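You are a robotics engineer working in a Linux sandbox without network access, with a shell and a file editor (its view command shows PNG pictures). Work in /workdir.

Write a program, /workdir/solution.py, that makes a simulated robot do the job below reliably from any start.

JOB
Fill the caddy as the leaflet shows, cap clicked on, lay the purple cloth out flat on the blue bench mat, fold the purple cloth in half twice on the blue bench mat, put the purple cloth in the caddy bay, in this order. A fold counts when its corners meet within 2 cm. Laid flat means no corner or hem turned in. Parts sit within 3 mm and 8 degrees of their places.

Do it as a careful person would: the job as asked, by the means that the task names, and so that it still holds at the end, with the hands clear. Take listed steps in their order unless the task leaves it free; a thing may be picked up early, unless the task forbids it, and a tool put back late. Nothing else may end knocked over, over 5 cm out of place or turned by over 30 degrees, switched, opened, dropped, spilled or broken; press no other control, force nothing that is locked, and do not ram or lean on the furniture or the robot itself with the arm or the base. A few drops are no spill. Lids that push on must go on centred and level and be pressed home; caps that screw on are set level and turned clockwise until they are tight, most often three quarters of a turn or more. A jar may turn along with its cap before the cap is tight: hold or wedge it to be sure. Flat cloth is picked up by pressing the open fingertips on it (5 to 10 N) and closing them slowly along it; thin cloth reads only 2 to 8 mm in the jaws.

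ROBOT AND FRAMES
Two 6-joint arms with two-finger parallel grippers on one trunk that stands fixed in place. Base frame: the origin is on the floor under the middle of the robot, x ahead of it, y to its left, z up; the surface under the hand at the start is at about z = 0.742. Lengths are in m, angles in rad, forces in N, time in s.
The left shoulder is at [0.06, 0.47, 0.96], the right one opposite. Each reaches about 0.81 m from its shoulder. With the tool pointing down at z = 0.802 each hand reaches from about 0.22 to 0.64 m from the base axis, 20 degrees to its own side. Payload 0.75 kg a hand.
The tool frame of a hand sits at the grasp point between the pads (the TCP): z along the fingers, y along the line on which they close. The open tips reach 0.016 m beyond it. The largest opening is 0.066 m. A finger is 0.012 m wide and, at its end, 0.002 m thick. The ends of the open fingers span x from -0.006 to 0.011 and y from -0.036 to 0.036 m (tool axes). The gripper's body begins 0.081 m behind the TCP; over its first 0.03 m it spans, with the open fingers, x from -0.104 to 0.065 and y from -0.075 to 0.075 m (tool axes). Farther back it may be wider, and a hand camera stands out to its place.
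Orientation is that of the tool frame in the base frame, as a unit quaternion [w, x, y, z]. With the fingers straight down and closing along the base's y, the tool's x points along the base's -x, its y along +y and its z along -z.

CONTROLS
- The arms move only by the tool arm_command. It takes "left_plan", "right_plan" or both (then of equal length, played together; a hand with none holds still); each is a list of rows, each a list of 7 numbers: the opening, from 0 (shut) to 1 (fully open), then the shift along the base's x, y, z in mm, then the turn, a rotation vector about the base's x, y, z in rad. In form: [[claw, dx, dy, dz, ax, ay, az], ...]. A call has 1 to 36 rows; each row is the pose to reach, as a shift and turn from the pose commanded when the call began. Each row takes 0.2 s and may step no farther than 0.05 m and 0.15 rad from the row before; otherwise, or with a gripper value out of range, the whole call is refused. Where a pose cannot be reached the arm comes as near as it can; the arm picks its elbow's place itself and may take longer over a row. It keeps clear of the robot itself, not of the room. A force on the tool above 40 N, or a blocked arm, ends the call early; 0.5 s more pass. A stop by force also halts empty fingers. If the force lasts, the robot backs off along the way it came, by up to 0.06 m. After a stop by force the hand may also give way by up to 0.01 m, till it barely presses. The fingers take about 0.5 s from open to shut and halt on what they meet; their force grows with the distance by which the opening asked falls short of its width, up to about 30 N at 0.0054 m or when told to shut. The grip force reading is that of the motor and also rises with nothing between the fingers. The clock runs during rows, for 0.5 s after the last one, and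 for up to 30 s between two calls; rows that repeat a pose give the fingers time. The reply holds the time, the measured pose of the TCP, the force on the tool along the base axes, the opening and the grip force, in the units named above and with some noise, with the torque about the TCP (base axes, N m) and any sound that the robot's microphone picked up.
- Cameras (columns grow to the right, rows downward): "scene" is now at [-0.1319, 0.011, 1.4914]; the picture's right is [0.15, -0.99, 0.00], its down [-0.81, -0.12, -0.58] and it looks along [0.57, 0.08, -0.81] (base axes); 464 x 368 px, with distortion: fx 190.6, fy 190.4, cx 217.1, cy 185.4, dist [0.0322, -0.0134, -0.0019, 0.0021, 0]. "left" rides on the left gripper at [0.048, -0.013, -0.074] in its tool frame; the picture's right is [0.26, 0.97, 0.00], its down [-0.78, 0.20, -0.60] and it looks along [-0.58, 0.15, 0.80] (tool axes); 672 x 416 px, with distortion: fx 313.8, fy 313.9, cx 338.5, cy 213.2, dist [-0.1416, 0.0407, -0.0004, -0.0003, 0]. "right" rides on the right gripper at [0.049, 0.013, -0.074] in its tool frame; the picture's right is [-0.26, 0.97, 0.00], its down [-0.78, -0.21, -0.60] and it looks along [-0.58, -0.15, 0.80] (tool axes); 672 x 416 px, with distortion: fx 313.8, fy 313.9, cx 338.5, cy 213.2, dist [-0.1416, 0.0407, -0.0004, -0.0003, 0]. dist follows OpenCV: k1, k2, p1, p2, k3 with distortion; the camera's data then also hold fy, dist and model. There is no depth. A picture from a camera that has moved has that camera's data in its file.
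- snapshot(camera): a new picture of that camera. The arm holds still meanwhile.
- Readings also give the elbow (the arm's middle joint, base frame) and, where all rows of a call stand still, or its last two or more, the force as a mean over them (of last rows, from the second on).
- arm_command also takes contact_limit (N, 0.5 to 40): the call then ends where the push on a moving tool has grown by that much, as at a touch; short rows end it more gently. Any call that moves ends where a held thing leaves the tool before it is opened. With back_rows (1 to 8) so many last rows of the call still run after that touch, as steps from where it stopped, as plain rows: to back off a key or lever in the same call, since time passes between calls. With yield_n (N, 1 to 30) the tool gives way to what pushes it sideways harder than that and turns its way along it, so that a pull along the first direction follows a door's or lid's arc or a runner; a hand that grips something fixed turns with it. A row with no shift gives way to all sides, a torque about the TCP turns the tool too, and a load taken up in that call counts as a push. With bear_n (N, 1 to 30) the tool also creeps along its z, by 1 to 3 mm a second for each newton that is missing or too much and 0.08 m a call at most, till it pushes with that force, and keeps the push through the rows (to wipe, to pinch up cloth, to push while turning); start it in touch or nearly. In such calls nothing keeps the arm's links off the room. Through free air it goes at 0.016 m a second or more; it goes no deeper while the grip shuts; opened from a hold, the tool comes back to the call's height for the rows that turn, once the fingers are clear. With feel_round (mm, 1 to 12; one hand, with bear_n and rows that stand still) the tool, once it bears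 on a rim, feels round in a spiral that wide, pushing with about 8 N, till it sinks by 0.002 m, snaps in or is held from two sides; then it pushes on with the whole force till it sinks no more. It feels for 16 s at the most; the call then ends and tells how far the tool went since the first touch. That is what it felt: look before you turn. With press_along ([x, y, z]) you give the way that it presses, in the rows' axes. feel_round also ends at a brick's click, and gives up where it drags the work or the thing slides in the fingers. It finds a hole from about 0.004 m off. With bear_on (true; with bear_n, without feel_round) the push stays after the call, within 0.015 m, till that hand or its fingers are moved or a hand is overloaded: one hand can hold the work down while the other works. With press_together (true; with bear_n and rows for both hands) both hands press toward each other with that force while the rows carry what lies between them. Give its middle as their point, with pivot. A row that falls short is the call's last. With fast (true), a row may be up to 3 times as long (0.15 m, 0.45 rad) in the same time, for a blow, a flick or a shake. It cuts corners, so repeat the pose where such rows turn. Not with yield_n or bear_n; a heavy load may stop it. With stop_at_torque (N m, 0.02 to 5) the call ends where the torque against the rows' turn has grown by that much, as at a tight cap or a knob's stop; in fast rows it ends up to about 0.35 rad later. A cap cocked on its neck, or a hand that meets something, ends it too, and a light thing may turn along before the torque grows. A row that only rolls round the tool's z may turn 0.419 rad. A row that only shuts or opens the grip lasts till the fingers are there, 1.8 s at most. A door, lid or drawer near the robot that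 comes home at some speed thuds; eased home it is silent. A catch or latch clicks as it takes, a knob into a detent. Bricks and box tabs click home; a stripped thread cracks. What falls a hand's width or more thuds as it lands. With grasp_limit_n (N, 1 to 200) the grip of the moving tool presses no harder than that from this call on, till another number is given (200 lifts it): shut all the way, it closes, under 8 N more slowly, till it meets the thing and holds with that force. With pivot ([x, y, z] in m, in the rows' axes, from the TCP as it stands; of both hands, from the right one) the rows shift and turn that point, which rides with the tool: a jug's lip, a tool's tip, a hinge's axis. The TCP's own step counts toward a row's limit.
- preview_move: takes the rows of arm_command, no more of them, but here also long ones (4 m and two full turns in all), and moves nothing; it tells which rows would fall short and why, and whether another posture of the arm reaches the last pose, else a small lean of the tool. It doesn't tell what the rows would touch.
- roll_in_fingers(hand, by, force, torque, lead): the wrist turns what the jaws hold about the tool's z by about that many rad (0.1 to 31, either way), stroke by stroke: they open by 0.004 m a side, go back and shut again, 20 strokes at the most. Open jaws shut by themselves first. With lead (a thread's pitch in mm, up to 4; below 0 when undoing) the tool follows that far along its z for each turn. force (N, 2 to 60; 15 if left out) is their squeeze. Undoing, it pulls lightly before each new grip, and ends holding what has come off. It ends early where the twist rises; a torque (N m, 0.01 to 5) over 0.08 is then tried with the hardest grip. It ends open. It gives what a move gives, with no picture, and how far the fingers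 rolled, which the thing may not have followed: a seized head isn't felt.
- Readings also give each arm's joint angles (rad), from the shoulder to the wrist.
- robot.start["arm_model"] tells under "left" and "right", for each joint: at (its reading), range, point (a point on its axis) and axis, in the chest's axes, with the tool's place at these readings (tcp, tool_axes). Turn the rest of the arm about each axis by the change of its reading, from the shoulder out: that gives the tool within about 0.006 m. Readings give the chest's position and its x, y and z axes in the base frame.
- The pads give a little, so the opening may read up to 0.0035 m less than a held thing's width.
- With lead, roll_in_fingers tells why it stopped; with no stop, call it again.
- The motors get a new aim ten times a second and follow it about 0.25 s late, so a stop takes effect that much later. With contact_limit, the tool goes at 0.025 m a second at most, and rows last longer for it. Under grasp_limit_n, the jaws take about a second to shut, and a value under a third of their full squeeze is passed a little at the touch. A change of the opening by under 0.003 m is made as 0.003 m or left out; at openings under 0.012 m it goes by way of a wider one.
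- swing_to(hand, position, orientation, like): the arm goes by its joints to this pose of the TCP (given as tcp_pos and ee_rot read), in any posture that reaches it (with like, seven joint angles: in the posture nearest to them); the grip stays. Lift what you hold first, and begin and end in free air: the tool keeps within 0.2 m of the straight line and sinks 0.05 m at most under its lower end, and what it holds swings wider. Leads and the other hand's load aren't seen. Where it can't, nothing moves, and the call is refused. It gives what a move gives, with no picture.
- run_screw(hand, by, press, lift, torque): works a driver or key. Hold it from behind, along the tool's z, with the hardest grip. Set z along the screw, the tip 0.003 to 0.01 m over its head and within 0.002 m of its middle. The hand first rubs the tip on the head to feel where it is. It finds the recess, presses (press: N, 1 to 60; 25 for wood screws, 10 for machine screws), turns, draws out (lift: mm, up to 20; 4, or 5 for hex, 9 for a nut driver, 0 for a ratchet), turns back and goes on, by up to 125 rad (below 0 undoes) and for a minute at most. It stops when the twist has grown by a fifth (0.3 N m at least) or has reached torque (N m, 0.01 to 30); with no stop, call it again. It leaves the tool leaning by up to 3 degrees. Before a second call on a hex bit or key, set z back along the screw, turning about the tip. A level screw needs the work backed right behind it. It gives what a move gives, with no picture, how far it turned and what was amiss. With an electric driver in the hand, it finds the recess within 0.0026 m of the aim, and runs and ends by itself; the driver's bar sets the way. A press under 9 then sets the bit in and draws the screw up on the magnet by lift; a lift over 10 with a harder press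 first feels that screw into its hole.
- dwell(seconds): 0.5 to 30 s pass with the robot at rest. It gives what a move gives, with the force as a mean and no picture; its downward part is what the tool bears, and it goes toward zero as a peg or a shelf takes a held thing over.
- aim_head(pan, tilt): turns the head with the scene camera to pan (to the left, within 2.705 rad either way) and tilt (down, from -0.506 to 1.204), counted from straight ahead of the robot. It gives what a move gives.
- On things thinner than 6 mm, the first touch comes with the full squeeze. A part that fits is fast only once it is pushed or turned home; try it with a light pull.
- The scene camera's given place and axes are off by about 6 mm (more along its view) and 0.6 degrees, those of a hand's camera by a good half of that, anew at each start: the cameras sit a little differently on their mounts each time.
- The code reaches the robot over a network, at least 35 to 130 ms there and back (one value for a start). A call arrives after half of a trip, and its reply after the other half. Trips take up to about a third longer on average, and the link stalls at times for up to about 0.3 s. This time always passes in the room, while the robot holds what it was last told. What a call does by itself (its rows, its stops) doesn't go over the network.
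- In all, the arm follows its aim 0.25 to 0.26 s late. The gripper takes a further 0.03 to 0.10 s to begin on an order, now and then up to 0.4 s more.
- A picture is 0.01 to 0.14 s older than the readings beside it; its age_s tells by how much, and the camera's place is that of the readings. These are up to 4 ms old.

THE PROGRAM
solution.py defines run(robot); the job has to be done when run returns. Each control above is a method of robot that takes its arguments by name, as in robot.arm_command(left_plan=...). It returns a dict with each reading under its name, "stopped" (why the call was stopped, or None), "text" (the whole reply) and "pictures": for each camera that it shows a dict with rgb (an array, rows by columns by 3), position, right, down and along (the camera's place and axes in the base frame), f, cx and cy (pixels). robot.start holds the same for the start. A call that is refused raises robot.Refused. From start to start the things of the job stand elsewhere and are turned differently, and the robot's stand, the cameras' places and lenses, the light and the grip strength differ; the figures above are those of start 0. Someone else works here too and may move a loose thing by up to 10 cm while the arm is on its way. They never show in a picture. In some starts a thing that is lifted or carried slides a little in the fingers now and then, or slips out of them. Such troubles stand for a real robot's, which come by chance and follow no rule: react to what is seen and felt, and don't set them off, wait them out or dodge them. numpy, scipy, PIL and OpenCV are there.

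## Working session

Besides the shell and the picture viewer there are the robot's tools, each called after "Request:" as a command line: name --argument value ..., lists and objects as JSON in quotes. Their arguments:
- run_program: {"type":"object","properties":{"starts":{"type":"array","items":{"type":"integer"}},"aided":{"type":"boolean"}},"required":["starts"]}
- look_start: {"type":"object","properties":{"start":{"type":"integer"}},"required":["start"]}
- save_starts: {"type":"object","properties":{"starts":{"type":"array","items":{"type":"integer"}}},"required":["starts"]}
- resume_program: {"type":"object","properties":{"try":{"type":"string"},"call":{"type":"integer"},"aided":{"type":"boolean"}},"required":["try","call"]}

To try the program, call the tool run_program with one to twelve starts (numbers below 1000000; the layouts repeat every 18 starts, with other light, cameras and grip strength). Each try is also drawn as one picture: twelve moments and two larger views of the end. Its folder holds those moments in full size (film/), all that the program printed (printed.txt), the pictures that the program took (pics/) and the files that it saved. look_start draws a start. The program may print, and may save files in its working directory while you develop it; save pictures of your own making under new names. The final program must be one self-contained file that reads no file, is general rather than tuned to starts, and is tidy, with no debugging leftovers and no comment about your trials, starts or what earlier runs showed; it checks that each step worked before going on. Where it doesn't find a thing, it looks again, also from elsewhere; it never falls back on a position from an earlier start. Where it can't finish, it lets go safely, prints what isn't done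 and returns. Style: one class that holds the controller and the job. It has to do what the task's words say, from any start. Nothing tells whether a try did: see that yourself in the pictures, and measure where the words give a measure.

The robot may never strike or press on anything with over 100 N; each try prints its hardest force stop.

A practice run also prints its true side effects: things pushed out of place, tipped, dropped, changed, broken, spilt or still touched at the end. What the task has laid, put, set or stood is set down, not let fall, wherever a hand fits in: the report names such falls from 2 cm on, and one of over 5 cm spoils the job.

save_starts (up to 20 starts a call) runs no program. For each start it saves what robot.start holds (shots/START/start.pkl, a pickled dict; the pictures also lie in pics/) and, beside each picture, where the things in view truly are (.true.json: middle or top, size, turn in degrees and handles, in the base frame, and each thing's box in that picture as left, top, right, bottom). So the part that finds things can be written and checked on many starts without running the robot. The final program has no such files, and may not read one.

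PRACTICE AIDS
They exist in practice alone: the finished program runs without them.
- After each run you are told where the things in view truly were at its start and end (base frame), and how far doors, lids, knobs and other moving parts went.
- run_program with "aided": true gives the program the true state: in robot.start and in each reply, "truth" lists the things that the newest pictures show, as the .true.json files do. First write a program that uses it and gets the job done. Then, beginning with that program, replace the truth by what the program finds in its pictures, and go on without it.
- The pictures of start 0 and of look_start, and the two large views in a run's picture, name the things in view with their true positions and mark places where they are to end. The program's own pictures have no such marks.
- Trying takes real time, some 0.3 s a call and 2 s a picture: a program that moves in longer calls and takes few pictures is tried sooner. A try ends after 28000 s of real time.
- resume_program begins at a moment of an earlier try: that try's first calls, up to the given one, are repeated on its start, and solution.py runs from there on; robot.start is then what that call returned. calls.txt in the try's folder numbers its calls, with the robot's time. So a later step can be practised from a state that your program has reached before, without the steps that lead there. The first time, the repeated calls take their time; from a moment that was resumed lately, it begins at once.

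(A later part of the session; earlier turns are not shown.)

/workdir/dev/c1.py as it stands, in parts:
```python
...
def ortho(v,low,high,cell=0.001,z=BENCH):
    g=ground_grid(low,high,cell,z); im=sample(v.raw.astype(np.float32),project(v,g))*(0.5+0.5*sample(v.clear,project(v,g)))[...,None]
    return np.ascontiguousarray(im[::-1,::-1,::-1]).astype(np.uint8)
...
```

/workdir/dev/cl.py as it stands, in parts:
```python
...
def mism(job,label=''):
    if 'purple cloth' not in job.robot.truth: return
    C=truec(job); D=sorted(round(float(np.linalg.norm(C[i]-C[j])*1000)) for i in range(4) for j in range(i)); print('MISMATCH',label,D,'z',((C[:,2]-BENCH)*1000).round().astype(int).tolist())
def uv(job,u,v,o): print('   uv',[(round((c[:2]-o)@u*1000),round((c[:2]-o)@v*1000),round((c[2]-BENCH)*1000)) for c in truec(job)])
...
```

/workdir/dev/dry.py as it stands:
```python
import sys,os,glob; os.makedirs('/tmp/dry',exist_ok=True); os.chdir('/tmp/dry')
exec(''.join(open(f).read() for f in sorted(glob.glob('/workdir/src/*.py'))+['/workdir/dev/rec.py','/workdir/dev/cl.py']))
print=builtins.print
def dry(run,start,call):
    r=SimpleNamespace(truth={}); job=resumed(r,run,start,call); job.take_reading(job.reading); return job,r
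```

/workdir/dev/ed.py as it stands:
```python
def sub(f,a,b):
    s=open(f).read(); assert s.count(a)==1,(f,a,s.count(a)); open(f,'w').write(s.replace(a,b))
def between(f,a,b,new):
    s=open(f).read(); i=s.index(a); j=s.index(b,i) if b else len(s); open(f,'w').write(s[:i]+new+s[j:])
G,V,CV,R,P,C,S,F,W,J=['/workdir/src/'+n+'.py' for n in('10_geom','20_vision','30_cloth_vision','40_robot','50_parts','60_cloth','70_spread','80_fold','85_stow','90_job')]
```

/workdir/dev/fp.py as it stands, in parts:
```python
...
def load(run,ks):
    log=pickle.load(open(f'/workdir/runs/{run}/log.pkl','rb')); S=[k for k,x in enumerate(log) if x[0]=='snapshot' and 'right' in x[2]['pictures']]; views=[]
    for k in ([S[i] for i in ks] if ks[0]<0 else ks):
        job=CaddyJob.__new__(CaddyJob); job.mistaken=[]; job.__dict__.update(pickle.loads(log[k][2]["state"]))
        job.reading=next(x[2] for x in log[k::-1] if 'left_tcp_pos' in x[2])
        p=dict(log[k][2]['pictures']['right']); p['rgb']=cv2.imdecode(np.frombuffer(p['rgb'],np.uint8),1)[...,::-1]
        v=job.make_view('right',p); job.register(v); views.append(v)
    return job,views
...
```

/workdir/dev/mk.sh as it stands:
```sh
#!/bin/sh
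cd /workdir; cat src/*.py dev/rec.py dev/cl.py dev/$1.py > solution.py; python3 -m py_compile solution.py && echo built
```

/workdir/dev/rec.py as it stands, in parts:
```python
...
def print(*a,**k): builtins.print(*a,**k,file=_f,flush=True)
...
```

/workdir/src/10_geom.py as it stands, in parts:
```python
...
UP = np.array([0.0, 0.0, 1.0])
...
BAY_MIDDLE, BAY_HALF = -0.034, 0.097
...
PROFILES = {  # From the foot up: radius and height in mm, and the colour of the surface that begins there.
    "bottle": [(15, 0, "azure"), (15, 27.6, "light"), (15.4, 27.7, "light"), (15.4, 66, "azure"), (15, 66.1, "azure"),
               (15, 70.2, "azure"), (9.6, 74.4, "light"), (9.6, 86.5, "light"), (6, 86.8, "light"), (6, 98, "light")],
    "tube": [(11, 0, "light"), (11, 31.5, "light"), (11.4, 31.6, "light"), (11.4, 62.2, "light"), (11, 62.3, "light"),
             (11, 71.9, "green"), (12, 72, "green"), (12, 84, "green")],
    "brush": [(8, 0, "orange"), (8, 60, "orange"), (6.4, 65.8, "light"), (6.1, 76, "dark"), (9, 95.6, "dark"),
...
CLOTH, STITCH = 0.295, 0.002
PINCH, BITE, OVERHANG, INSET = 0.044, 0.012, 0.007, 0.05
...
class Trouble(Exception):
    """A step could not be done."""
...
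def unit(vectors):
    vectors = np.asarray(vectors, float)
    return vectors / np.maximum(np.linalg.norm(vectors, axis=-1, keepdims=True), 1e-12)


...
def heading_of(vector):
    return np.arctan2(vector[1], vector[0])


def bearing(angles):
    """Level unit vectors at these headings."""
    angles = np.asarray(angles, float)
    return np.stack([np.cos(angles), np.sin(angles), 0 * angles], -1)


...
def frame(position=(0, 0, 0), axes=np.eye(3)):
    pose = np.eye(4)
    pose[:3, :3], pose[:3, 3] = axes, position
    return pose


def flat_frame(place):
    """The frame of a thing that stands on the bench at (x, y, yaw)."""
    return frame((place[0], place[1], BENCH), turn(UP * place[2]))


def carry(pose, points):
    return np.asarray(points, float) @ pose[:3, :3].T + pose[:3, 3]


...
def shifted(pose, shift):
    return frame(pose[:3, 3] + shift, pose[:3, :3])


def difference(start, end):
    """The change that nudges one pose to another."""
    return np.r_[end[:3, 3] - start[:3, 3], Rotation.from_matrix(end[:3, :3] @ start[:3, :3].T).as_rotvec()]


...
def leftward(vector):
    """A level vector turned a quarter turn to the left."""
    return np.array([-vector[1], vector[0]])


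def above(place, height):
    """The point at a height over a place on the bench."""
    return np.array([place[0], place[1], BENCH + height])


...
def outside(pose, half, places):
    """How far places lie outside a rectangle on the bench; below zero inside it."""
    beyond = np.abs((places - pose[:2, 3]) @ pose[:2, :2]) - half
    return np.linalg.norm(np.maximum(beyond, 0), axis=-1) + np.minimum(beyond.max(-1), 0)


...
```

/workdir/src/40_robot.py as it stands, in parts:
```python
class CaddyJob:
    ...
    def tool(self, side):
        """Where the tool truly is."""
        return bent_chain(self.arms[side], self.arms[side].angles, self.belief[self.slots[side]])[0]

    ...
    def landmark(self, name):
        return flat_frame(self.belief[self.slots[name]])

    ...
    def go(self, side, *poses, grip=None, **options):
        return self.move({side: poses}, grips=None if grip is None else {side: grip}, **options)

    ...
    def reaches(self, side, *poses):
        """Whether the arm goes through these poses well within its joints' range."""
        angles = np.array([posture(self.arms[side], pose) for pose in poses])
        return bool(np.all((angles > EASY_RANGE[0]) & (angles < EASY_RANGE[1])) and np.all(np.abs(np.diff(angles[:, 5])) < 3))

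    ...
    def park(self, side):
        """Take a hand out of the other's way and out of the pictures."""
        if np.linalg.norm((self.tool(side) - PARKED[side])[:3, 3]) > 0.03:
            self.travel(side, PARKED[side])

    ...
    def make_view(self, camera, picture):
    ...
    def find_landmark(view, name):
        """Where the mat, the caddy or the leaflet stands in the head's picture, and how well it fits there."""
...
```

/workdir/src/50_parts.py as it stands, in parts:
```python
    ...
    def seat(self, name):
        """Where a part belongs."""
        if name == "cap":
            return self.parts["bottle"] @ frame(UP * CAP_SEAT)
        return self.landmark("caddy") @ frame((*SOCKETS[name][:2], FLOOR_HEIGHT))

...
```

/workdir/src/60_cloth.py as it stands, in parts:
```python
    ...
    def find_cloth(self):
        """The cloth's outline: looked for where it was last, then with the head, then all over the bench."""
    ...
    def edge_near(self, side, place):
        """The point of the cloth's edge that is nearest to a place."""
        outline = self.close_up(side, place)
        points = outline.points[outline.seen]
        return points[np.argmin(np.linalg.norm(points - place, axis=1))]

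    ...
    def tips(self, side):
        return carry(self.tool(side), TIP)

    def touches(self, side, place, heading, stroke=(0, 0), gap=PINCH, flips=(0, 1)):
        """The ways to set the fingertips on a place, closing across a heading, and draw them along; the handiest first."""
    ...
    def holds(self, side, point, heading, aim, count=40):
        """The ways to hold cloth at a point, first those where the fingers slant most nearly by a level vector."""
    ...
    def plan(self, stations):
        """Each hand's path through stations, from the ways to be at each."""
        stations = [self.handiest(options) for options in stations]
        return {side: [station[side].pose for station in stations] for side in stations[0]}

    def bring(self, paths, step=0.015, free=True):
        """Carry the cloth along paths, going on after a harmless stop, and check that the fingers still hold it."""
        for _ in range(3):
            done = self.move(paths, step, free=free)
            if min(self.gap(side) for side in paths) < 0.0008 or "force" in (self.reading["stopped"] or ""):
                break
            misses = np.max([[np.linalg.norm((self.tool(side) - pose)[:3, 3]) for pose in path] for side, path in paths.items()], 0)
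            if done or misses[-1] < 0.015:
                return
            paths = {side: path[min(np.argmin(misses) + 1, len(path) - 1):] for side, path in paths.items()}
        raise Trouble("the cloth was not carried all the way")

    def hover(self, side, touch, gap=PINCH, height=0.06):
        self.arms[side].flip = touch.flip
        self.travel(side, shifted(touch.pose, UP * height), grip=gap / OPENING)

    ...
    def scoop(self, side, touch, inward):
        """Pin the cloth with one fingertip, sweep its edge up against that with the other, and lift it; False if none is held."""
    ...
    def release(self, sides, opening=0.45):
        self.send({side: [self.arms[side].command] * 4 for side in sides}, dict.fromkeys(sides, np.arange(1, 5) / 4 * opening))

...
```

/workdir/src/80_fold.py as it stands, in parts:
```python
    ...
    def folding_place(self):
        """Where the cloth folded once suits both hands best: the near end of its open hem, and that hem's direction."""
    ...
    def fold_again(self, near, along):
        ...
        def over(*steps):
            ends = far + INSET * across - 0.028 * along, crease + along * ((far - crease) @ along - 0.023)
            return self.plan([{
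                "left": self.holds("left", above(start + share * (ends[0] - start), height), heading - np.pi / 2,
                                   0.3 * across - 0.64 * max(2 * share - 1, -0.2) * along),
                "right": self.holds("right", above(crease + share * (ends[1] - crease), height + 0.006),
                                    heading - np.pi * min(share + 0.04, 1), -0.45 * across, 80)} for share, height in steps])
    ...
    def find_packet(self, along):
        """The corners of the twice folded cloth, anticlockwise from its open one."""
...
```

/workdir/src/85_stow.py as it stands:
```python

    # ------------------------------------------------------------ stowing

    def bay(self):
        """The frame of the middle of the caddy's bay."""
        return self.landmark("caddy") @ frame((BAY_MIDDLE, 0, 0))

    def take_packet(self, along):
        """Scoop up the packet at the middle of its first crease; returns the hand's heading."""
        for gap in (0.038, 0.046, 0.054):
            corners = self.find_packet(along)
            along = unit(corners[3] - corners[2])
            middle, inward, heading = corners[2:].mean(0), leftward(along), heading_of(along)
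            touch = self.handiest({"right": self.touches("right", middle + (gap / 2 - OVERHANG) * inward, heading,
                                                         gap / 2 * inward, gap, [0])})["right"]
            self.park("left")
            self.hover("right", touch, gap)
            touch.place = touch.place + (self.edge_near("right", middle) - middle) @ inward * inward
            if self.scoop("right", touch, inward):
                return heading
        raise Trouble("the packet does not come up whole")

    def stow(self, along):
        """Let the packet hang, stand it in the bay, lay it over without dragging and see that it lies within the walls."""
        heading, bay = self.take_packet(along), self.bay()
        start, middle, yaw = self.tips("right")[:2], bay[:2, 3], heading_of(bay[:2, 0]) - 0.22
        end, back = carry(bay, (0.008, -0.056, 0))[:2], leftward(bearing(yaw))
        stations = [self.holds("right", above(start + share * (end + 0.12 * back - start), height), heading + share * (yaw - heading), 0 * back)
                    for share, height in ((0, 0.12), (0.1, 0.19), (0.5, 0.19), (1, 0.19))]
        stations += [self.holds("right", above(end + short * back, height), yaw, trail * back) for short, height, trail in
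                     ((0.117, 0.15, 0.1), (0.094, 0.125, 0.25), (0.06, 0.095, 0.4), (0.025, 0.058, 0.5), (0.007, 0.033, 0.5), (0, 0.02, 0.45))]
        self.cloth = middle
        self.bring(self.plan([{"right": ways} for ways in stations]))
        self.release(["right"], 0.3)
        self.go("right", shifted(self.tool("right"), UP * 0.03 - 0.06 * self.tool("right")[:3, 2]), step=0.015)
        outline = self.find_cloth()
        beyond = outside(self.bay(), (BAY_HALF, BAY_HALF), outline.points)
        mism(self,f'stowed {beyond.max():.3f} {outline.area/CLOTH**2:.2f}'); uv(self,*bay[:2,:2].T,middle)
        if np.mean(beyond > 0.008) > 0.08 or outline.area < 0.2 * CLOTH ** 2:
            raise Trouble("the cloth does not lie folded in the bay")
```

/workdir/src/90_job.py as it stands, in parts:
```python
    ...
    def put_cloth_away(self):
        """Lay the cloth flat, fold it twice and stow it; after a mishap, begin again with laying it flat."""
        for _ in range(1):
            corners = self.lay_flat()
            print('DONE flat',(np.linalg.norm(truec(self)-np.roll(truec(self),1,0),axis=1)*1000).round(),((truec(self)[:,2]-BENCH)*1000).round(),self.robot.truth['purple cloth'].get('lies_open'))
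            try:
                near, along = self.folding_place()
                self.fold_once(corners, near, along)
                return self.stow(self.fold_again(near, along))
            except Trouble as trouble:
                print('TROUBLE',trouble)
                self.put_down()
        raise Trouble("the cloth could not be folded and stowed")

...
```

View /workdir/pics/a.png

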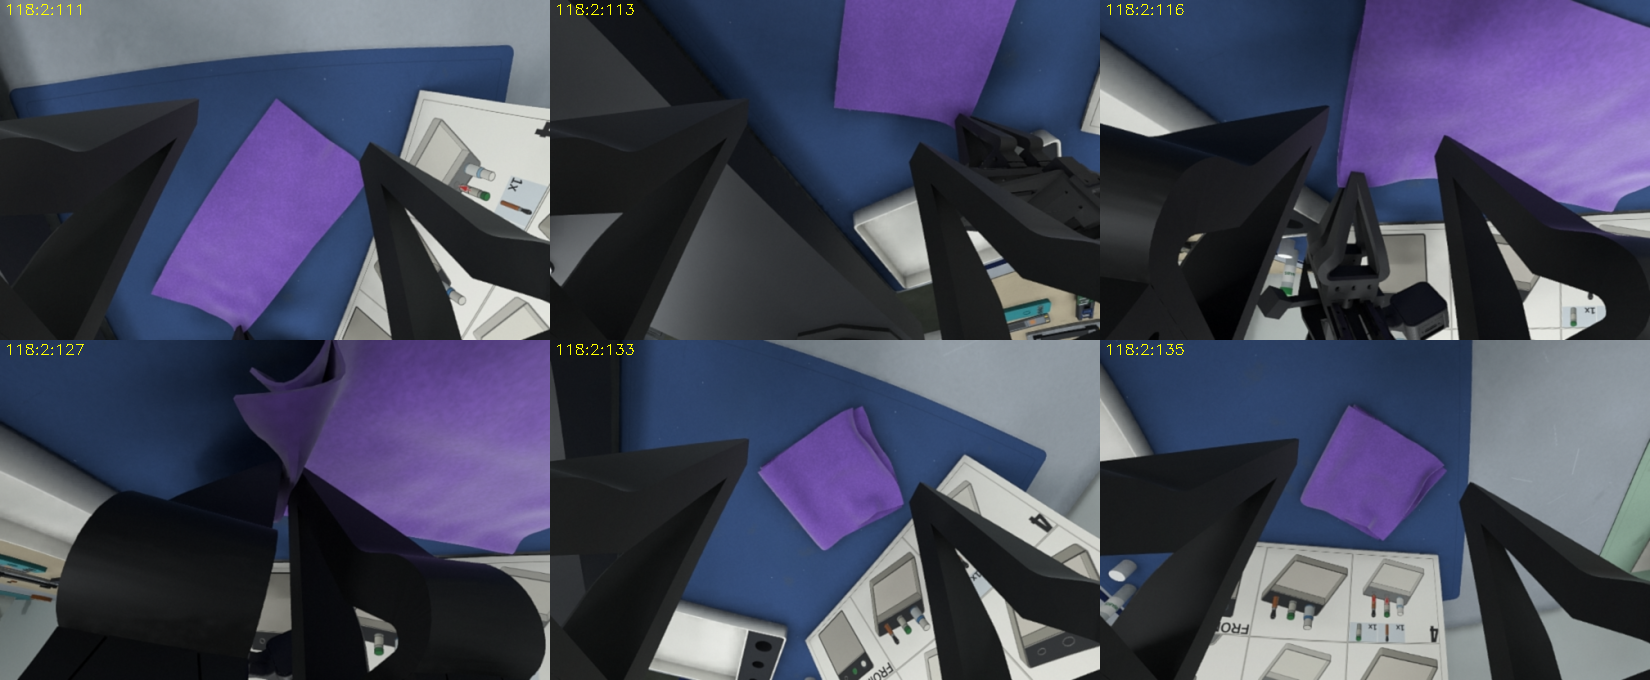

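```bash
cd /workdir && for d in runs/10[2-9]_* runs/11[0-8]_*; do l=$(grep -A1 "MISMATCH packet" $d/log.txt 2>/dev/null | grep -m1 uv | cut -c7-80); [ -n "$l" ] && echo "${d#runs/} $l $(grep -o -m1 'INSET = [0-9., ]*' $d/solution.py 2>/dev/null| awk '{print $NF}') $(grep -o -m1 'across - 0\.0[0-9]* \* along' $d/solution.py 2>/dev/null)"; done; ls runs/118_start2 | head; cat src/70_spread.py
```

```text
117_start23 [(-16, 5, 1), (-22, -1, 3), (4, 9, -1), (-16, 5, 14)] 0.05 across - 0.028 * along
118_start2 [(-16, 1, 3), (-2, 3, 12), (-13, -2, 18), (-18, 5, 1)] 0.05 across - 0.028 * along
calls.txt
film
film.png
log.pkl
log.txt
pics
printed.txt
solution.py

    # ------------------------------------------------------------ laying the cloth flat

    def sheet_place(self):
        """Where the middle of the flat cloth's near hem belongs."""
        x, y = self.belief[self.slots["mat"]][:2]
        return np.array([x - MAT_HALF[0] + 0.004, np.clip(0, y + 0.09, y + 0.175)])

    def lay_flat(self):
        """Work the cloth until it lies flat on the mat; return its corners."""
        curl = 0.009
        for attempt in range(1, 9):
            try:
                outline = self.find_cloth()
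                corners = quadrangle(outline)
                if outline.area>0.8*CLOTH**2: print('ACT true',(np.linalg.norm(truec(self)-np.roll(truec(self),1,0),axis=1)*1000).round().astype(int),((truec(self)[:,2]-BENCH)*1000).round().astype(int))
                if outline.area > 0.92 * CLOTH ** 2:
                    if lies_flat(outline, corners, curl) and outside(self.landmark("mat"), MAT_HALF, corners).max() < 0.006:
                        return corners
                    curl = min(curl + 0.005, 0.02)
                stuck = attempt % 5 == 0 and outline.area < 0.6 * CLOTH ** 2
                if stuck or not self.hang_out(outline):
                    self.drag_out(outline)
            except Trouble as trouble:
                print('TROUBLE',trouble)
                self.put_down()
        raise Trouble("the cloth does not lie flat on the mat")

    def freshness(self, corner):
        """Less for a corner each time that taking it has left it where it was."""
        return 0.4 ** sum(np.linalg.norm(corner.point - point) < 0.012 for point in self.spent)

    def corner_touches(self, side, corner, hem, flips=(0, 1)):
        """The ways to pinch a corner with the fingers closing along one of its hems, or nearly so."""
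        along = corner.hems[hem]
        across = leftward(along) * np.sign(cross(along, corner.inward))
        for twist in (0, 0.3, -0.3):
            place = corner.point + (PINCH / 2 + 0.008) * along + (BITE + abs(twist) * PINCH / 2) * across
            found = self.touches(side, place, heading_of(across) + twist, flips=flips)
            if found:
                break
        return found

    def aim_at_corner(self, side, touch, corner, hem):
        """Go over a corner and correct the touch's pose by a close look."""
        self.spent.append(corner.point)
        self.hover(side, touch)
        for seen in cloth_corners(self.close_up(side, corner.point)):
            if np.linalg.norm(seen.point - corner.point) < 0.022 and seen.inward @ corner.inward > 0.85:
                return min(self.corner_touches(side, seen, hem, [touch.flip]), default=touch,
                           key=lambda other: abs(other.lean - touch.lean)).pose
        return touch.pose

    def drag_out(self, outline):
        """Pinch a corner and drag the cloth by it to where both hands reach, which draws its hems straight."""
        side, hem = ("left", 1) if outline.centre[1] > -0.1 else ("right", 0)
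        sign = SIGNS[side]
        goal = np.array([0.285, -0.045 * sign])

        def promise(corner):
            leading = unit(corner.point - outline.centre) @ unit(goal - outline.centre)
            shadow = np.roll(outline.shadow, 12 - corner.index)[:25].mean()
            return self.freshness(corner) * (0.1 + corner.score) * np.exp(2 * leading - 3 * shadow)
        for corner in sorted(cloth_corners(outline), key=promise, reverse=True):
            for touch in self.corner_touches(side, corner, hem)[:1]:
                self.park(OTHER[side])
                report(self,'DRAG',[corner])
                self.pinch({side: self.aim_at_corner(side, touch, corner, hem)})
                heading = touch.heading + np.clip((1.1 * sign - touch.heading + np.pi) % (2 * np.pi) - np.pi, -1, 1)
                end = self.handiest({side: self.touches(side, goal, heading, flips=[touch.flip])})[side].pose
                detour = [shifted(end, (0.06, 0.26 * sign, 0.25))] * int(np.linalg.norm(corner.point - goal) < 0.12)
                self.bring({side: [shifted(self.tool(side), UP * 0.015), *detour, shifted(end, UP * 0.025)]}, 0.02)
                self.cloth = goal + (0.06, 0.14 * sign)
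                self.unpinch({side: end}, 0.03 * bearing(heading - sign * np.pi / 2), 0)
                return True
        raise Trouble("no corner of the cloth can be reached")

    def unpinch(self, poses, shift, spread):
        """Set pinched cloth down, spread the hands and open the fingers along it as they shift, so that the ridge lies flat."""
        shares = np.r_[0, 0, np.linspace(0.1, 1, 10)]
        spreads = np.outer(np.linspace(0.6, 1, 12), (0, spread, 0))
        self.press({side: tilted(pose, 0.045 * np.sign(pose[:3, 1] @ shift)) for side, pose in poses.items()}, 4)
        print('ACT tilt',[round(float(self.tool(side)[2,1]*np.sign(pose[:3,1]@shift)),3) for side,pose in poses.items()],[rel(self,side,[int(np.argmin(np.linalg.norm(truec(self)-self.tips(side),axis=1)))],unit(shift[:2]))[0] for side in poses if self.robot.snapshot(camera=side)])
        self.bear({side: np.c_[np.outer(shares, shift) + SIGNS[side] * spreads, 0 * spreads] for side in poses},
                  dict.fromkeys(poses, shares * PINCH / OPENING), 4)
        self.lift(poses)

    def hang_out(self, outline):
        """Take both ends of a hem, let the cloth hang and lay it down again; False if no hem can be taken."""
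        spread = outline.area > 0.65 * CLOTH ** 2

        def promise(hem):
            just_held = np.linalg.norm((hem.ends[0].point + hem.ends[1].point) / 2 - self.last_hem) < 0.07
            return hem.score * np.prod([self.freshness(end) for end in hem.ends]) * (0.1 if just_held else 1 + 0.5 * abs(hem.along[1]))
        for hem in sorted((hem for hem in cloth_hems(outline) if promise(hem) > (0.02 if spread else 0.1)), key=promise, reverse=True):
            inwards = hem.along @ (0.3, -1) > 0
            ends = dict(zip(SIDES, (0, 1) if inwards else (1, 0)))
            laying, shift = self.laying(inwards), np.array([-0.058 if inwards else 0.058, 0, 0])
            try:
                touches = self.handiest({side: self.corner_touches(side, hem.ends[end], 1 - end, [0]) for side, end in ends.items()})
                lifting = self.plan([*self.lifting(touches["left"].place, touches["right"].place), laying[0]])
                laying = self.plan(laying[1:])
                landings = self.handiest({side: self.touches(side, carry(laying[side][-1], TIP)[:2], -SIGNS[side] * np.pi / 2,
                                                             shift[:2], flips=[0]) for side in SIDES})
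            except Trouble:
                print('ACT skip')
                continue
            report(self,f'HANG {"in" if inwards else "out"} {promise(hem):.2f}',hem.ends)
            self.pinch({side: self.aim_at_corner(side, touches[side], hem.ends[ends[side]], 1 - ends[side]) for side in SIDES[::-1]})
            self.bring(lifting, 0.025, free=False)
            self.take_reading(self.robot.dwell(seconds=1.5))
            self.bring(laying, 0.012, free=False)
            self.last_hem = (self.tips("left") + self.tips("right"))[:2] / 2
            self.cloth = self.last_hem - 1.5 * shift[:2]
            self.unpinch({side: landing.pose for side, landing in landings.items()}, shift, 0.009)
            self.spent = []
            return True
        return False

    def lifting(self, left, right):
        """The stations on the way up with a hem that is taken at two places."""
        yaw = (heading_of(right - left) + 1.5 * np.pi) % (2 * np.pi) - 1.5 * np.pi
        centre, start, goal = (left + right) / 2, np.linalg.norm(right - left) / 2, self.sheet_place() + (0.17, 0)
        return [self.between_hands(centre + share * (goal - centre), 0.08 + 0.12 * share, yaw - share * (yaw + np.pi / 2),
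                                   start + share * (max(start, 0.125) - start)) for share in (0.2, 0.6, 1)]

    def laying(self, inwards):
        """The stations that set a hanging cloth's lower hem on the mat, lay the cloth down from there and draw it taut."""
        edge, y = self.sheet_place()
        for far in np.arange(max(edge + 0.345, 0.58), 0.5, -0.005):
            if self.from_leaflet(np.outer((-0.5, 0, 0.5), (0, CLOTH)) + (far, y)).min() > 0.005:
                break
        start, end = (far + 0.015, max(far - 0.275, edge + 0.093, 0.3)) if inwards else (0.185, min(far, 0.58) - 0.083)
        print('ACT lay',round(start,3),round(end,3))
        way = np.sign(end - start)
        steps = ((start, 0.30), (start + 0.008 * way, 0.265), (start + 0.115 * way, 0.17), (end - 0.035 * way, 0.08),
                 (end + 0.008 * way, 0.05), (end, 0.018))
        return [self.between_hands(np.array([x, y]), height, -np.pi / 2, CLOTH / 2 - BITE + 0.002, np.clip(3 * (x - 0.48), 0, 0.3))
                for x, height in steps]

    def from_leaflet(self, places):
        """How far places lie from the leaflet's foot."""
        return outside(self.leaflet @ frame((LEAFLET_FOOT / 2, 0, 0)), (LEAFLET_FOOT / 2, LEAFLET_HALF), places)
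```

```bash
cd /workdir && python3 - <<'E'
exec(open('/workdir/dev/ed.py').read())
sub(F,"far + INSET * across - 0.028 * along","far + INSET * across - 0.032 * along")
open(W,'w').write('''
    # ------------------------------------------------------------ stowing

    def bay(self):
        """The frame of the middle of the caddy's bay."""
        return self.landmark("caddy") @ frame((BAY_MIDDLE, 0, 0))

    def spine_touch(self, middle, inward, width):
        """A way to scoop up a width of an edge, with the jaws as square to it as the arm's reach allows."""
        for skew in sorted(np.linspace(-0.75, 0.75, 11), key=abs):
            gap, heading = width / np.cos(skew), heading_of(inward) + skew
            stroke = gap / 2 * bearing(heading)[:2]
            place = middle + (width - OVERHANG - 0.005 * abs(skew)) * inward - stroke
            for touch in self.touches("right", place, heading - np.pi / 2, stroke, gap, [0])[:1]:
                return touch, gap, skew
        raise Trouble("the packet cannot be reached")

    def take_packet(self, along):
        """Scoop up the packet at the middle of its spine; returns the way into the packet and the jaws' skew to that."""
        for width in (0.036, 0.042, 0.047):
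            corners = self.find_packet(along)
            inward = leftward(unit(corners[2] - corners[1]))
            middle = corners[1:3].mean(0) + 0.004 * leftward(inward)
            touch, gap, skew = self.spine_touch(middle, inward, width)
            self.park("left")
            self.hover("right", touch, gap)
            touch.place = touch.place + (self.edge_near("right", middle) - middle) @ inward * inward
            if self.scoop("right", touch, leftward(bearing(touch.heading)[:2])):
                return inward, skew
        raise Trouble("the packet does not come up")

    def towing(self, start, inward, skew):
        """The stations that tow the packet over the bay's left wall; the wrist turns as the packet trails behind it."""
        bay, tail, stations = self.bay(), start + 0.12 * inward, []
        stops = [start, *carry(bay, ((-0.014, 0.19, 0), (-0.004, -0.057, 0)))[:, :2]]
        for place in np.vstack([np.linspace(*ends, int(np.linalg.norm(ends[1] - ends[0]) / 0.03) + 2)[1:]
                                for ends in zip(stops, stops[1:])]):
            back = unit(tail - place)
            tail = place + 0.12 * back
            height = np.interp((place - bay[:2, 3]) @ bay[:2, 1], (-0.057, -0.03, 0.03, 0.08, 0.125, 0.2),
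                               (0.024, 0.035, 0.055, 0.072, 0.072, 0.028))
            stations.append({"right": self.holds("right", above(place, height), heading_of(back) - np.pi / 2 + skew, 0.4 * back, 1)})
        return stations

    def stow(self, along):
        """Tow the packet into the bay, so that its layers stay as they lie, and see that it lies within the walls."""
        inward, skew = self.take_packet(along)
        self.bring(self.plan(self.towing(self.tips("right")[:2], inward, skew)))
        self.cloth = self.bay()[:2, 3]
        self.release(["right"], 0.3)
        self.go("right", shifted(self.tool("right"), UP * 0.03 - 0.06 * self.tool("right")[:3, 2]), step=0.015)
        outline = self.find_cloth()
        beyond = outside(self.bay(), (BAY_HALF, BAY_HALF), outline.points)
        mism(self,f'stowed {beyond.max():.3f} {outline.area/CLOTH**2:.2f}'); uv(self,*self.bay()[:2,:2].T,self.bay()[:2,3])
        if np.mean(beyond > 0.008) > 0.08 or outline.area < 0.2 * CLOTH ** 2:
            raise Trouble("the cloth does not lie folded in the bay")
''')
sub(S,"for attempt in range(1, 9):","for attempt in range(1, 25):")
sub(J,"for _ in range(1):","for _ in range(3):")
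E
cat dev/d3.py | cut -c1-220; sed -n 1,45p src/10_geom.py
```

```text
import sys; __name__='x'; exec(open('/workdir/dev/ortho.py').read())
import time
for run,start,k in ((116,23,45),(115,35,95),(101,19,44),(101,20,44),(100,5,45)):
    job,r=dry(run,start,k)
    for a in job.arms.values(): a.flip=0
    for inwards in (0,1):
        t=time.time(); L=job.plan(job.laying(inwards)); shift=np.array([-0.048 if inwards else 0.048,0])
        print(start,inwards,[[round(t.lean,1) for t in job.touches(s,carry(L[s][-1],TIP)[:2],-SIGNS[s]*np.pi/2,shift,flips=[0])[:1]] for s in SIDES],round(time.time()-t,1))
"""Fill the cleaning caddy, then spread the purple cloth, fold it twice and stow it."""
from functools import partial
from itertools import permutations, product
from types import SimpleNamespace

import cv2
import numpy as np
from scipy.ndimage import gaussian_filter1d, maximum_filter1d
from scipy.spatial import cKDTree
from scipy.spatial.transform import Rotation

SIDES, OTHER, SIGNS = ("left", "right"), {"left": "right", "right": "left"}, {"left": 1, "right": -1}
UP = np.array([0.0, 0.0, 1.0])

# The bench and its things (m). The caddy's x axis points from its bay to its sockets.
BENCH = 0.742
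MAT_HALF = np.array([0.29, 0.34])
CADDY_HALF = np.array([0.135, 0.100])
RIM_HEIGHT, DIVIDER_HEIGHT, FOAM_HEIGHT, FLOOR_HEIGHT = 0.030, 0.029, 0.0278, 0.004
FOAM_NEAR, FOAM_FAR, FOAM_SIDE = 0.0674, 0.1325, 0.0975
BAY_MIDDLE, BAY_HALF = -0.034, 0.097
SOCKETS = {"bottle": (0.1001, 0.060, 0.0157), "tube": (0.1001, 0.0, 0.0117), "brush": (0.1001, -0.060, 0.0087)}
PROFILES = {  # From the foot up: radius and height in mm, and the colour of the surface that begins there.
    "bottle": [(15, 0, "azure"), (15, 27.6, "light"), (15.4, 27.7, "light"), (15.4, 66, "azure"), (15, 66.1, "azure"),
               (15, 70.2, "azure"), (9.6, 74.4, "light"), (9.6, 86.5, "light"), (6, 86.8, "light"), (6, 98, "light")],
    "tube": [(11, 0, "light"), (11, 31.5, "light"), (11.4, 31.6, "light"), (11.4, 62.2, "light"), (11, 62.3, "light"),
             (11, 71.9, "green"), (12, 72, "green"), (12, 84, "green")],
    "brush": [(8, 0, "orange"), (8, 60, "orange"), (6.4, 65.8, "light"), (6.1, 76, "dark"), (9, 95.6, "dark"),
              (7, 103, "dark")],
    "cap": [(12.5, 0, "light"), (12.5, 28, "light")],
}
GRIP_HEIGHTS = {"bottle": 0.053, "tube": 0.057, "brush": 0.053, "cap": 0.021}
MARKS = {"bottle": ("azure", 0.014), "tube": ("green", 0.078), "brush": ("orange", 0.03), "cap": ("light", 0.014)}
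CAP_SEAT, STAND_OFF, TILT = 0.073, 0.075, 0.26
LEAFLET_HALF, LEAFLET_TOP, LEAFLET_FOOT = 0.21, np.array([0.134, 0.0, 0.265]), 0.193
CLOTH, STITCH = 0.295, 0.002
PINCH, BITE, OVERHANG, INSET = 0.044, 0.012, 0.007, 0.05

# The robot.
JOINTS = [0, 1, 3, 4, 5, 6]
UPPER_ARM, FOREARM, HAND, ELBOW_CRANK = 0.3058, 0.300, 0.1996, 0.1955
EASY_RANGE = np.array([(-2.6, -1.5, 0.65, -2.2, 0.22, -2.85), (2.6, 1.15, 3.0, 2.2, 2.1, 2.85)])
DEAD_BAND = np.array([0.005, 0.013, 0.005, 0.002, 0.002, 0.003])
STIFFNESS = np.array([150.0, 260.0, 300.0, 80.0, 110.0, 40.0])
TRUNK_FRONT, TRUNK_TOP, HAND_ROOM = 0.158, 0.865, 0.026
```

```bash
cd /workdir && sh dev/mk.sh e1 && cat > dev/d4.py <<'E'
import sys; __name__='x'; exec(open('/workdir/dev/ortho.py').read())
import time,json,glob
job,r=dry(118,2,133)
for a in job.arms.values(): a.flip=0
for s in range(18):
    T={}
    for f in glob.glob(f'/workdir/shots/{s}/pics/*.true.json')+glob.glob(f'/workdir/shots/{s}/*.true.json'):
        d=json.load(open(f)); d=d['things'] if isinstance(d,dict) and 'things' in d else d
        for t in (d if isinstance(d,list) else d.values()): T[t['name']]=t
    m=T['blue bench mat']; c=T['cleaning caddy']; l=T['leaflet']
    P=lambda t:t.get('centre') or t.get('top')
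    job.belief[30:]=[*P(m)[:2],np.radians(m['yaw']+90),*P(c)[:2],np.radians(c['yaw']+90)]
    if s==0:
        off=None
    job.leaflet=flat_frame((*P(l)[:2],np.radians(l['yaw']+90)))@frame((-0.1,0,0))
    for n in PROFILES: job.parts[n]=job.seat(n)
    near,along=job.folding_place(); across=-leftward(along); out=[]
    for e in (0,0.02):
        S=near+CLOTH/2*(along+across/2)+e*along
        try:
            t0=time.time(); touch,gap,skew=job.spine_touch(S,along,0.036)
            st=job.towing(S+0.035*along,along,skew); path=job.plan(st)['right']
            back=unit(np.array(path[-1][:2,2])); 
            out.append(f"skew {skew:.2f} lean {touch.lean:.1f} maxcost {max(x['right'][0].cost for x in st):.2f} end {np.degrees(heading_of(-path[-1][:2,0])-skew):.0f} jump {max(np.linalg.norm(difference(a,b)[3:]) for a,b in zip(path,path[1:])):.2f} reach {job.reaches('right',touch.pose,*path)} t{time.time()-t0:.1f}")
        except Trouble as t: out.append(str(t))
    print(s,near.round(2),round(np.degrees(heading_of(along))),job.bay()[:2,3].round(2),job.leaflet[:2,3].round(2),*out,sep=' | ')
E
python3 dev/d4.py 2>&1 | cut -c1-230; python3 - <<'E'
import pickle
L=pickle.load(open('/workdir/runs/118_start2/log.pkl','rb'))
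print(pickle.loads(L[133][2]['state'])['leaflet'][:2,3])
E
```

```text
built
Traceback (most recent call last):
  File "/workdir/dev/d4.py", line 10, in <module>
    m=T['blue bench mat']; c=T['cleaning caddy']; l=T['leaflet']
                                                    ~^^^^^^^^^^^
KeyError: 'leaflet'
[ 0.55914437 -0.05741571]
```

```bash
cd /workdir && python3 - <<'E'
s=open('dev/d4.py').read()
s=s.replace("    m=T['blue bench mat']","    if 'leaflet' not in T:\n        print(s,'no leaflet'); continue\n    m=T['blue bench mat']")
open('dev/d4.py','w').write(s)
E
python3 dev/d4.py 2>&1 | cut -c1-230 | head -5; ls shots/2 shots/2/pics; cat shots/2/pics/*scene*.true.json | head -c 600
```

```text
0 no leaflet
1 no leaflet
2 | [ 0.25 -0.01] | 36 | [ 0.3  -0.34] | [ 0.56 -0.06] | skew -0.30 lean -0.4 maxcost 0.13 end -3 jump 0.18 reach True t0.4 | skew -0.45 lean -0.5 maxcost 0.13 end -1 jump 0.15 reach True t0.5
3 no leaflet
4 | [ 0.26 -0.1 ] | 70 | [ 0.3  -0.34] | [ 0.55 -0.02] | skew 0.15 lean 0.3 maxcost 0.07 end -4 jump 0.10 reach True t0.4 | skew 0.30 lean 0.5 maxcost 0.13 end -4 jump 0.10 reach True t0.5
shots/2:
pics
start.pkl

shots/2/pics:
000_left.json
000_left.png
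000_left.true.json
000_right.json
000_right.png
000_right.true.json
000_scene.json
000_scene.png
000_scene.true.json
{"time_s": 0.0, "things": [{"name": "screen cleaner bottle", "centre": [0.667, -0.368, 0.791], "size": [0.03, 0.03, 0.098], "yaw": 75.0, "tilt": 0, "foot_top_z": [0.742, 0.84], "box": [277, 106, 286, 125]}, {"name": "swab tube", "centre": [0.611, -0.435, 0.784], "size": [0.024, 0.024, 0.084], "yaw": -158.0, "tilt": 0, "foot_top_z": [0.742, 0.826], "box": [293, 115, 303, 131]}, {"name": "dust brush", "centre": [0.513, -0.465, 0.793], "size": [0.018, 0.018, 0.103], "yaw": -114.0, "tilt": 0, "foot_top_z": [0.742, 0.845], "box": [304, 126, 317, 146]}, {"name": "spray cap", "centre": [0.558, -0.4, 
```

```bash
cd /workdir && python3 - <<'E'
s=open('dev/d4.py').read()
s=s.replace("    if 'leaflet' not in T:\n        print(s,'no leaflet'); continue\n","").replace("; l=T['leaflet']","")
s=s.replace("    job.leaflet=flat_frame((*P(l)[:2],np.radians(l['yaw']+90)))@frame((-0.1,0,0))","    job.leaflet=flat_frame(job.find_landmark(job.make_view('scene',pickle.load(open(f'/workdir/shots/{s}/start.pkl','rb'))['pictures']['scene']),'leaflet')[0])")
s=s.replace("job.leaflet[:2,3].round(2),","job.leaflet[:2,3].round(2),round(np.degrees(heading_of(job.leaflet[:2,0]))),").replace(" t{time.time()-t0:.1f}","").replace("maxcost","mc").replace(" reach "," ")
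open('dev/d4.py','w').write(s)
E
python3 dev/d4.py 2>&1 | cut -c1-200
```

```text
0 | [ 0.27 -0.02] | 36 | [ 0.4  -0.28] | [ 0.71 -0.07] | 1 | skew -0.30 lean -0.4 mc 0.03 end -2 jump 0.13 True | skew -0.45 lean -0.5 mc 0.07 end 0 jump 0.13 True
1 | [0.25 0.  ] | 33 | [ 0.3  -0.34] | [ 0.59 -0.01] | -8 | skew -0.15 lean -0.6 mc 0.15 end -3 jump 0.29 True | skew -0.45 lean -0.5 mc 0.13 end -1 jump 0.14 True
2 | [0.25 0.  ] | 33 | [ 0.3  -0.34] | [ 0.57 -0.06] | -15 | skew -0.15 lean -0.6 mc 0.15 end -3 jump 0.29 True | skew -0.45 lean -0.5 mc 0.13 end -1 jump 0.14 True
3 | [ 0.26 -0.07] | 44 | [ 0.35 -0.38] | [ 0.64 -0.16] | -3 | skew -0.15 lean -0.3 mc 0.05 end -1 jump 0.11 True | skew -0.30 lean -0.5 mc 0.09 end -1 jump 0.12 True
4 | [ 0.26 -0.1 ] | 70 | [ 0.3  -0.34] | [ 0.56 -0.01] | 1 | skew 0.15 lean 0.3 mc 0.07 end -4 jump 0.10 True | skew 0.30 lean 0.5 mc 0.13 end -4 jump 0.10 True
Traceback (most recent call last):
  File "/workdir/dev/d4.py", line 10, in <module>
    m=T['blue bench mat']; c=T['cleaning caddy']
                             ~^^^^^^^^^^^^^^^^^^
KeyError: 'cleaning caddy'
```

```bash
cd /workdir && sed -i "s/c=T\['cleaning caddy'\]/c=T.get('cleaning caddy') or dict(centre=np.add(m['centre' if 'centre' in m else 'top'][:2],(-0.12,-0.185)).tolist(),yaw=-90)/; s/for s in range(18)/for s in range(5,18)/" dev/d4.py; python3 dev/d4.py 2>&1 | cut -c1-200
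```

```text
5 | [ 0.26 -0.09] | 41 | [ 0.4  -0.44] | [ 0.68 -0.27] | -2 | skew 0.00 lean 0.1 mc 0.02 end -1 jump 0.09 True | skew -0.15 lean -0.3 mc 0.05 end 1 jump 0.08 True
6 | [ 0.25 -0.09] | 41 | [ 0.3  -0.44] | [ 0.57 -0.08] | -9 | skew 0.00 lean 0.1 mc 0.12 end -4 jump 0.12 True | skew 0.00 lean -0.1 mc 0.12 end -4 jump 0.12 True
7 | [ 0.25 -0.  ] | 33 | [ 0.3  -0.34] | [ 0.6  -0.07] | -1 | skew -0.15 lean -0.5 mc 0.15 end -3 jump 0.29 True | skew -0.30 lean -0.6 mc 0.13 end -3 jump 0.19 True
8 | [ 0.26 -0.06] | 41 | [ 0.3  -0.38] | [ 0.6  -0.15] | 1 | skew -0.15 lean -0.3 mc 0.17 end -2 jump 0.37 True | skew -0.30 lean -0.5 mc 0.16 end -2 jump 0.21 True
9 | [0.26 0.01] | 30 | [ 0.3  -0.34] | [ 0.64 -0.14] | -3 | skew -0.15 lean -0.5 mc 0.15 end -3 jump 0.29 True | skew -0.30 lean -0.6 mc 0.16 end -3 jump 0.27 True
10 | [ 0.27 -0.06] | 44 | [ 0.4  -0.34] | [ 0.71 -0.07] | 8 | skew -0.30 lean -0.4 mc 0.03 end -1 jump 0.10 True | skew -0.45 lean -0.5 mc 0.07 end 2 jump 0.10 True
11 | [ 0.27 -0.02] | 36 | [ 0.4  -0.29] | [ 0.72 -0.1 ] | 0 | skew -0.30 lean -0.4 mc 0.03 end -2 jump 0.13 True | skew -0.45 lean -0.5 mc 0.07 end 0 jump 0.13 True
12 | [0.25 0.05] | 21 | [ 0.3  -0.28] | [ 0.62 -0.04] | -3 | skew -0.15 lean -0.5 mc 0.05 end -4 jump 0.16 True | skew -0.30 lean -0.5 mc 0.16 end -5 jump 0.19 True
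13 | [ 0.25 -0.1 ] | 44 | [ 0.3  -0.44] | [ 0.56 -0.14] | -6 | skew 0.00 lean 0.1 mc 0.12 end -4 jump 0.12 True | skew 0.00 lean -0.1 mc 0.12 end -4 jump 0.12 True
14 | [ 0.25 -0.11] | 81 | [ 0.3  -0.34] | [ 0.48 -0.  ] | 3 | skew 0.00 lean 0.2 mc 0.02 end -0 jump 0.06 True | skew 0.15 lean 0.4 mc 0.05 end -3 jump 0.06 True
15 | [ 0.26 -0.1 ] | 70 | [ 0.3  -0.34] | [0.56 0.02] | -13 | skew 0.15 lean 0.3 mc 0.07 end -4 jump 0.10 True | skew 0.30 lean 0.5 mc 0.13 end -4 jump 0.10 True
16 | [ 0.27 -0.02] | 36 | [ 0.4  -0.29] | [ 0.82 -0.22] | 0 | skew -0.30 lean -0.4 mc 0.03 end -2 jump 0.13 True | skew -0.45 lean -0.5 mc 0.07 end 0 jump 0.13 True
17 | [ 0.26 -0.07] | 44 | [ 0.35 -0.38] | [ 0.65 -0.16] | 0 | skew -0.15 lean -0.3 mc 0.05 end -1 jump 0.11 True | skew -0.30 lean -0.5 mc 0.09 end -1 jump 0.12 True
```

Request:
run_program --starts '[310]' --aided true

```text
start 310: the program ran to its end; ended at 158 s after 87 calls; force stops 0; side effects: none; picture: runs/122_start310/film.png
truly, at the start (base frame, m): screen cleaner bottle middle [0.631, -0.42, 0.791], turned -35.0 degrees; swab tube middle [0.456, -0.118, 0.784], turned 104.0 degrees; dust brush middle [0.559, -0.341, 0.793], turned -82.0 degrees; spray cap middle [0.516, -0.353, 0.756], turned -91.0 degrees; purple cloth middle [0.394, 0.265, 0.756], its own corners [[0.419, 0.337, 0.75], [0.363, 0.266, 0.741], [0.353, 0.152, 0.743], [0.487, 0.291, 0.741]], 23% lying open; blue bench mat top [0.455, -0.15, 0.742], turned -90.0 degrees; caddy bay top [0.301, -0.335, 0.746], turned -90.0 degrees; cleaning caddy middle [0.335, -0.335, 0.757], turned -90.0 degrees; leaflet middle [0.646, -0.018, 0.875], turned -88.0 degrees
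truly, at the end (base frame, m): screen cleaner bottle middle [0.432, -0.277, 0.795], turned -12.0 degrees; swab tube middle [0.456, -0.118, 0.784], turned 104.0 degrees; dust brush middle [0.559, -0.341, 0.793], turned -82.0 degrees; spray cap middle [0.516, -0.353, 0.756], turned -91.0 degrees; purple cloth middle [0.394, 0.265, 0.756], its own corners [[0.419, 0.337, 0.75], [0.363, 0.266, 0.741], [0.353, 0.152, 0.743], [0.487, 0.291, 0.741]], 23% lying open; blue bench mat top [0.455, -0.15, 0.742], turned -90.0 degrees; caddy bay top [0.298, -0.337, 0.746], turned -90.0 degrees; red scrap tray middle [0.38, 0.57, 0.754], turned -90.0 degrees; cleaning caddy middle [0.332, -0.337, 0.757], turned -90.0 degrees; back cover middle [0.385, -0.755, 0.748], turned -95.0 degrees; slim battery middle [0.53, -0.665, 0.756], turned -90.0 degrees; grey bumper middle [0.313, 0.795, 0.771], turned -90.0 degrees; phone bezel middle [0.38, 0.795, 0.77], turned -90.0 degrees; cracked display middle [0.38, 0.795, 0.768], turned -90.0 degrees; rugged phone body middle [0.38, 0.795, 0.763], turned -90.0 degrees; orange bumper middle [0.446, 0.795, 0.771], turned -90.0 degrees
```

```bash
cd /workdir && cat runs/122_start310/printed.txt | head; grep -v "^  #\|    look" runs/122_start310/log.txt | cut -c1-170 | head -50
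```

```text
CAL right [793, 793, 792, 795, 794] 793
    find bottle 314 0.86 [ 0.6375 -0.4227  0.742 ] [0. 0. 1.]
    find tube 82 0.78 [ 0.4574 -0.1176  0.742 ] [0. 0. 1.]
    find brush 155 0.7 [ 0.5626 -0.339   0.742 ] [0. 0. 1.]
    find cap 1194 0.8 [ 0.5237 -0.3541  0.742 ] [0. 0. 1.]
PART bottle
    grasp bottle 0.03 0.0 [ 0.15  0.01 -0.99]
    sight bottle [-5.2  3.8 -1.  -2.2  0.1] 0.49 0.7
    sight bottle [ 0.6 -0.1  0.3 -2.   1.1] 0.37 0.73
    miss [ 4.6 -2.   1.9  0.2 -8.7 -1.8]
    fitting bottle 0.011 0.0
    held bottle [ 0.1 -0.5  0.6] 0.2 143 42
    held bottle [-0.1 -0.1 -0.1] 0.23 142 6
    off [-0.   0.3  0.4]
    dip [ 1.7  1.2 -2.7]
    step [0.6 0.2 2.6]
    step [-1.  -0.2  0.3]
    step [-3.4 -2.  -1.8]
    held bottle [-0.3  0.1 -0.2] 0.18 143 42
    down [ 1.5 -0.3 -0.3]
    held bottle [-0.1 -0.2 -0.3] 0.13 146 42
    miss [0.4 0.7 0.5]
    sight bottle [ 0.4 -0.2 -0.4 -1.7  0.4] 0.49 0.51
TRUE bottle caddy [0.332, -0.337] -90.0 bel [ 333. -335.    6.] bottle [0, 0, 53] t0 tube [24, 219, 42] t0 brush [127, 56, 51] t0 cap [84, -76, 14] t0
PART cap
    grasp cap 0.015 0.15 [ 0.29  0.07 -0.96]
    sight cap [-7.3  2.8 -0.5 -0.4  0.2] 0.61 0.51
    hollow 1.01
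    sight cap [ 0.9 -0.2 -0.5  0.2  0.1] 0.32 0.13
    grasp cap 0.015 0.15 [ 0.29  0.07 -0.96]
    sight cap [ 0.3 -0.1 -0.2  0.   0.3] 0.69 0.54
    hollow 1.03
    sight cap [ 0.4 -0.4 -0.6  0.3 -0.4] 0.39 0.21
    grasp cap 0.015 0.15 [ 0.29  0.07 -0.96]
    sight cap [ 0.  -0.1 -0.2 -0.3  0.4] 0.72 0.55
    hollow 1.05
    sight cap [ 0.7 -0.5 -1.   0.1 -0.2] 0.4 0.12
    grasp cap 0.015 0.15 [ 0.29  0.07 -0.96]
    sight cap [ 0.2 -0.1 -0.4 -0.6  0.4] 0.65 0.53
    hollow 1.04
    sight cap [ 0.8 -0.5 -0.7  0.2 -0.3] 0.36 0.17
    grasp cap 0.015 0.15 [ 0.29  0.07 -0.96]
    sight cap [ 0.3 -0.1 -0.2 -0.2  0.3] 0.65 0.55
    hollow 1.04
    sight cap [ 0.4 -0.4 -0.9  0.3 -0.2] 0.37 0.22
    grasp cap 0.015 0.15 [ 0.29  0.07 -0.96]
    sight cap [ 0.   0.  -0.4 -0.2  0.4] 0.67 0.53
    hollow 1.04
    sight cap [ 0.7 -0.8 -0.7  0.3 -0.2] 0.39 0.12
    grasp cap 0.014 0.15 [ 0.29  0.07 -0.96]
```

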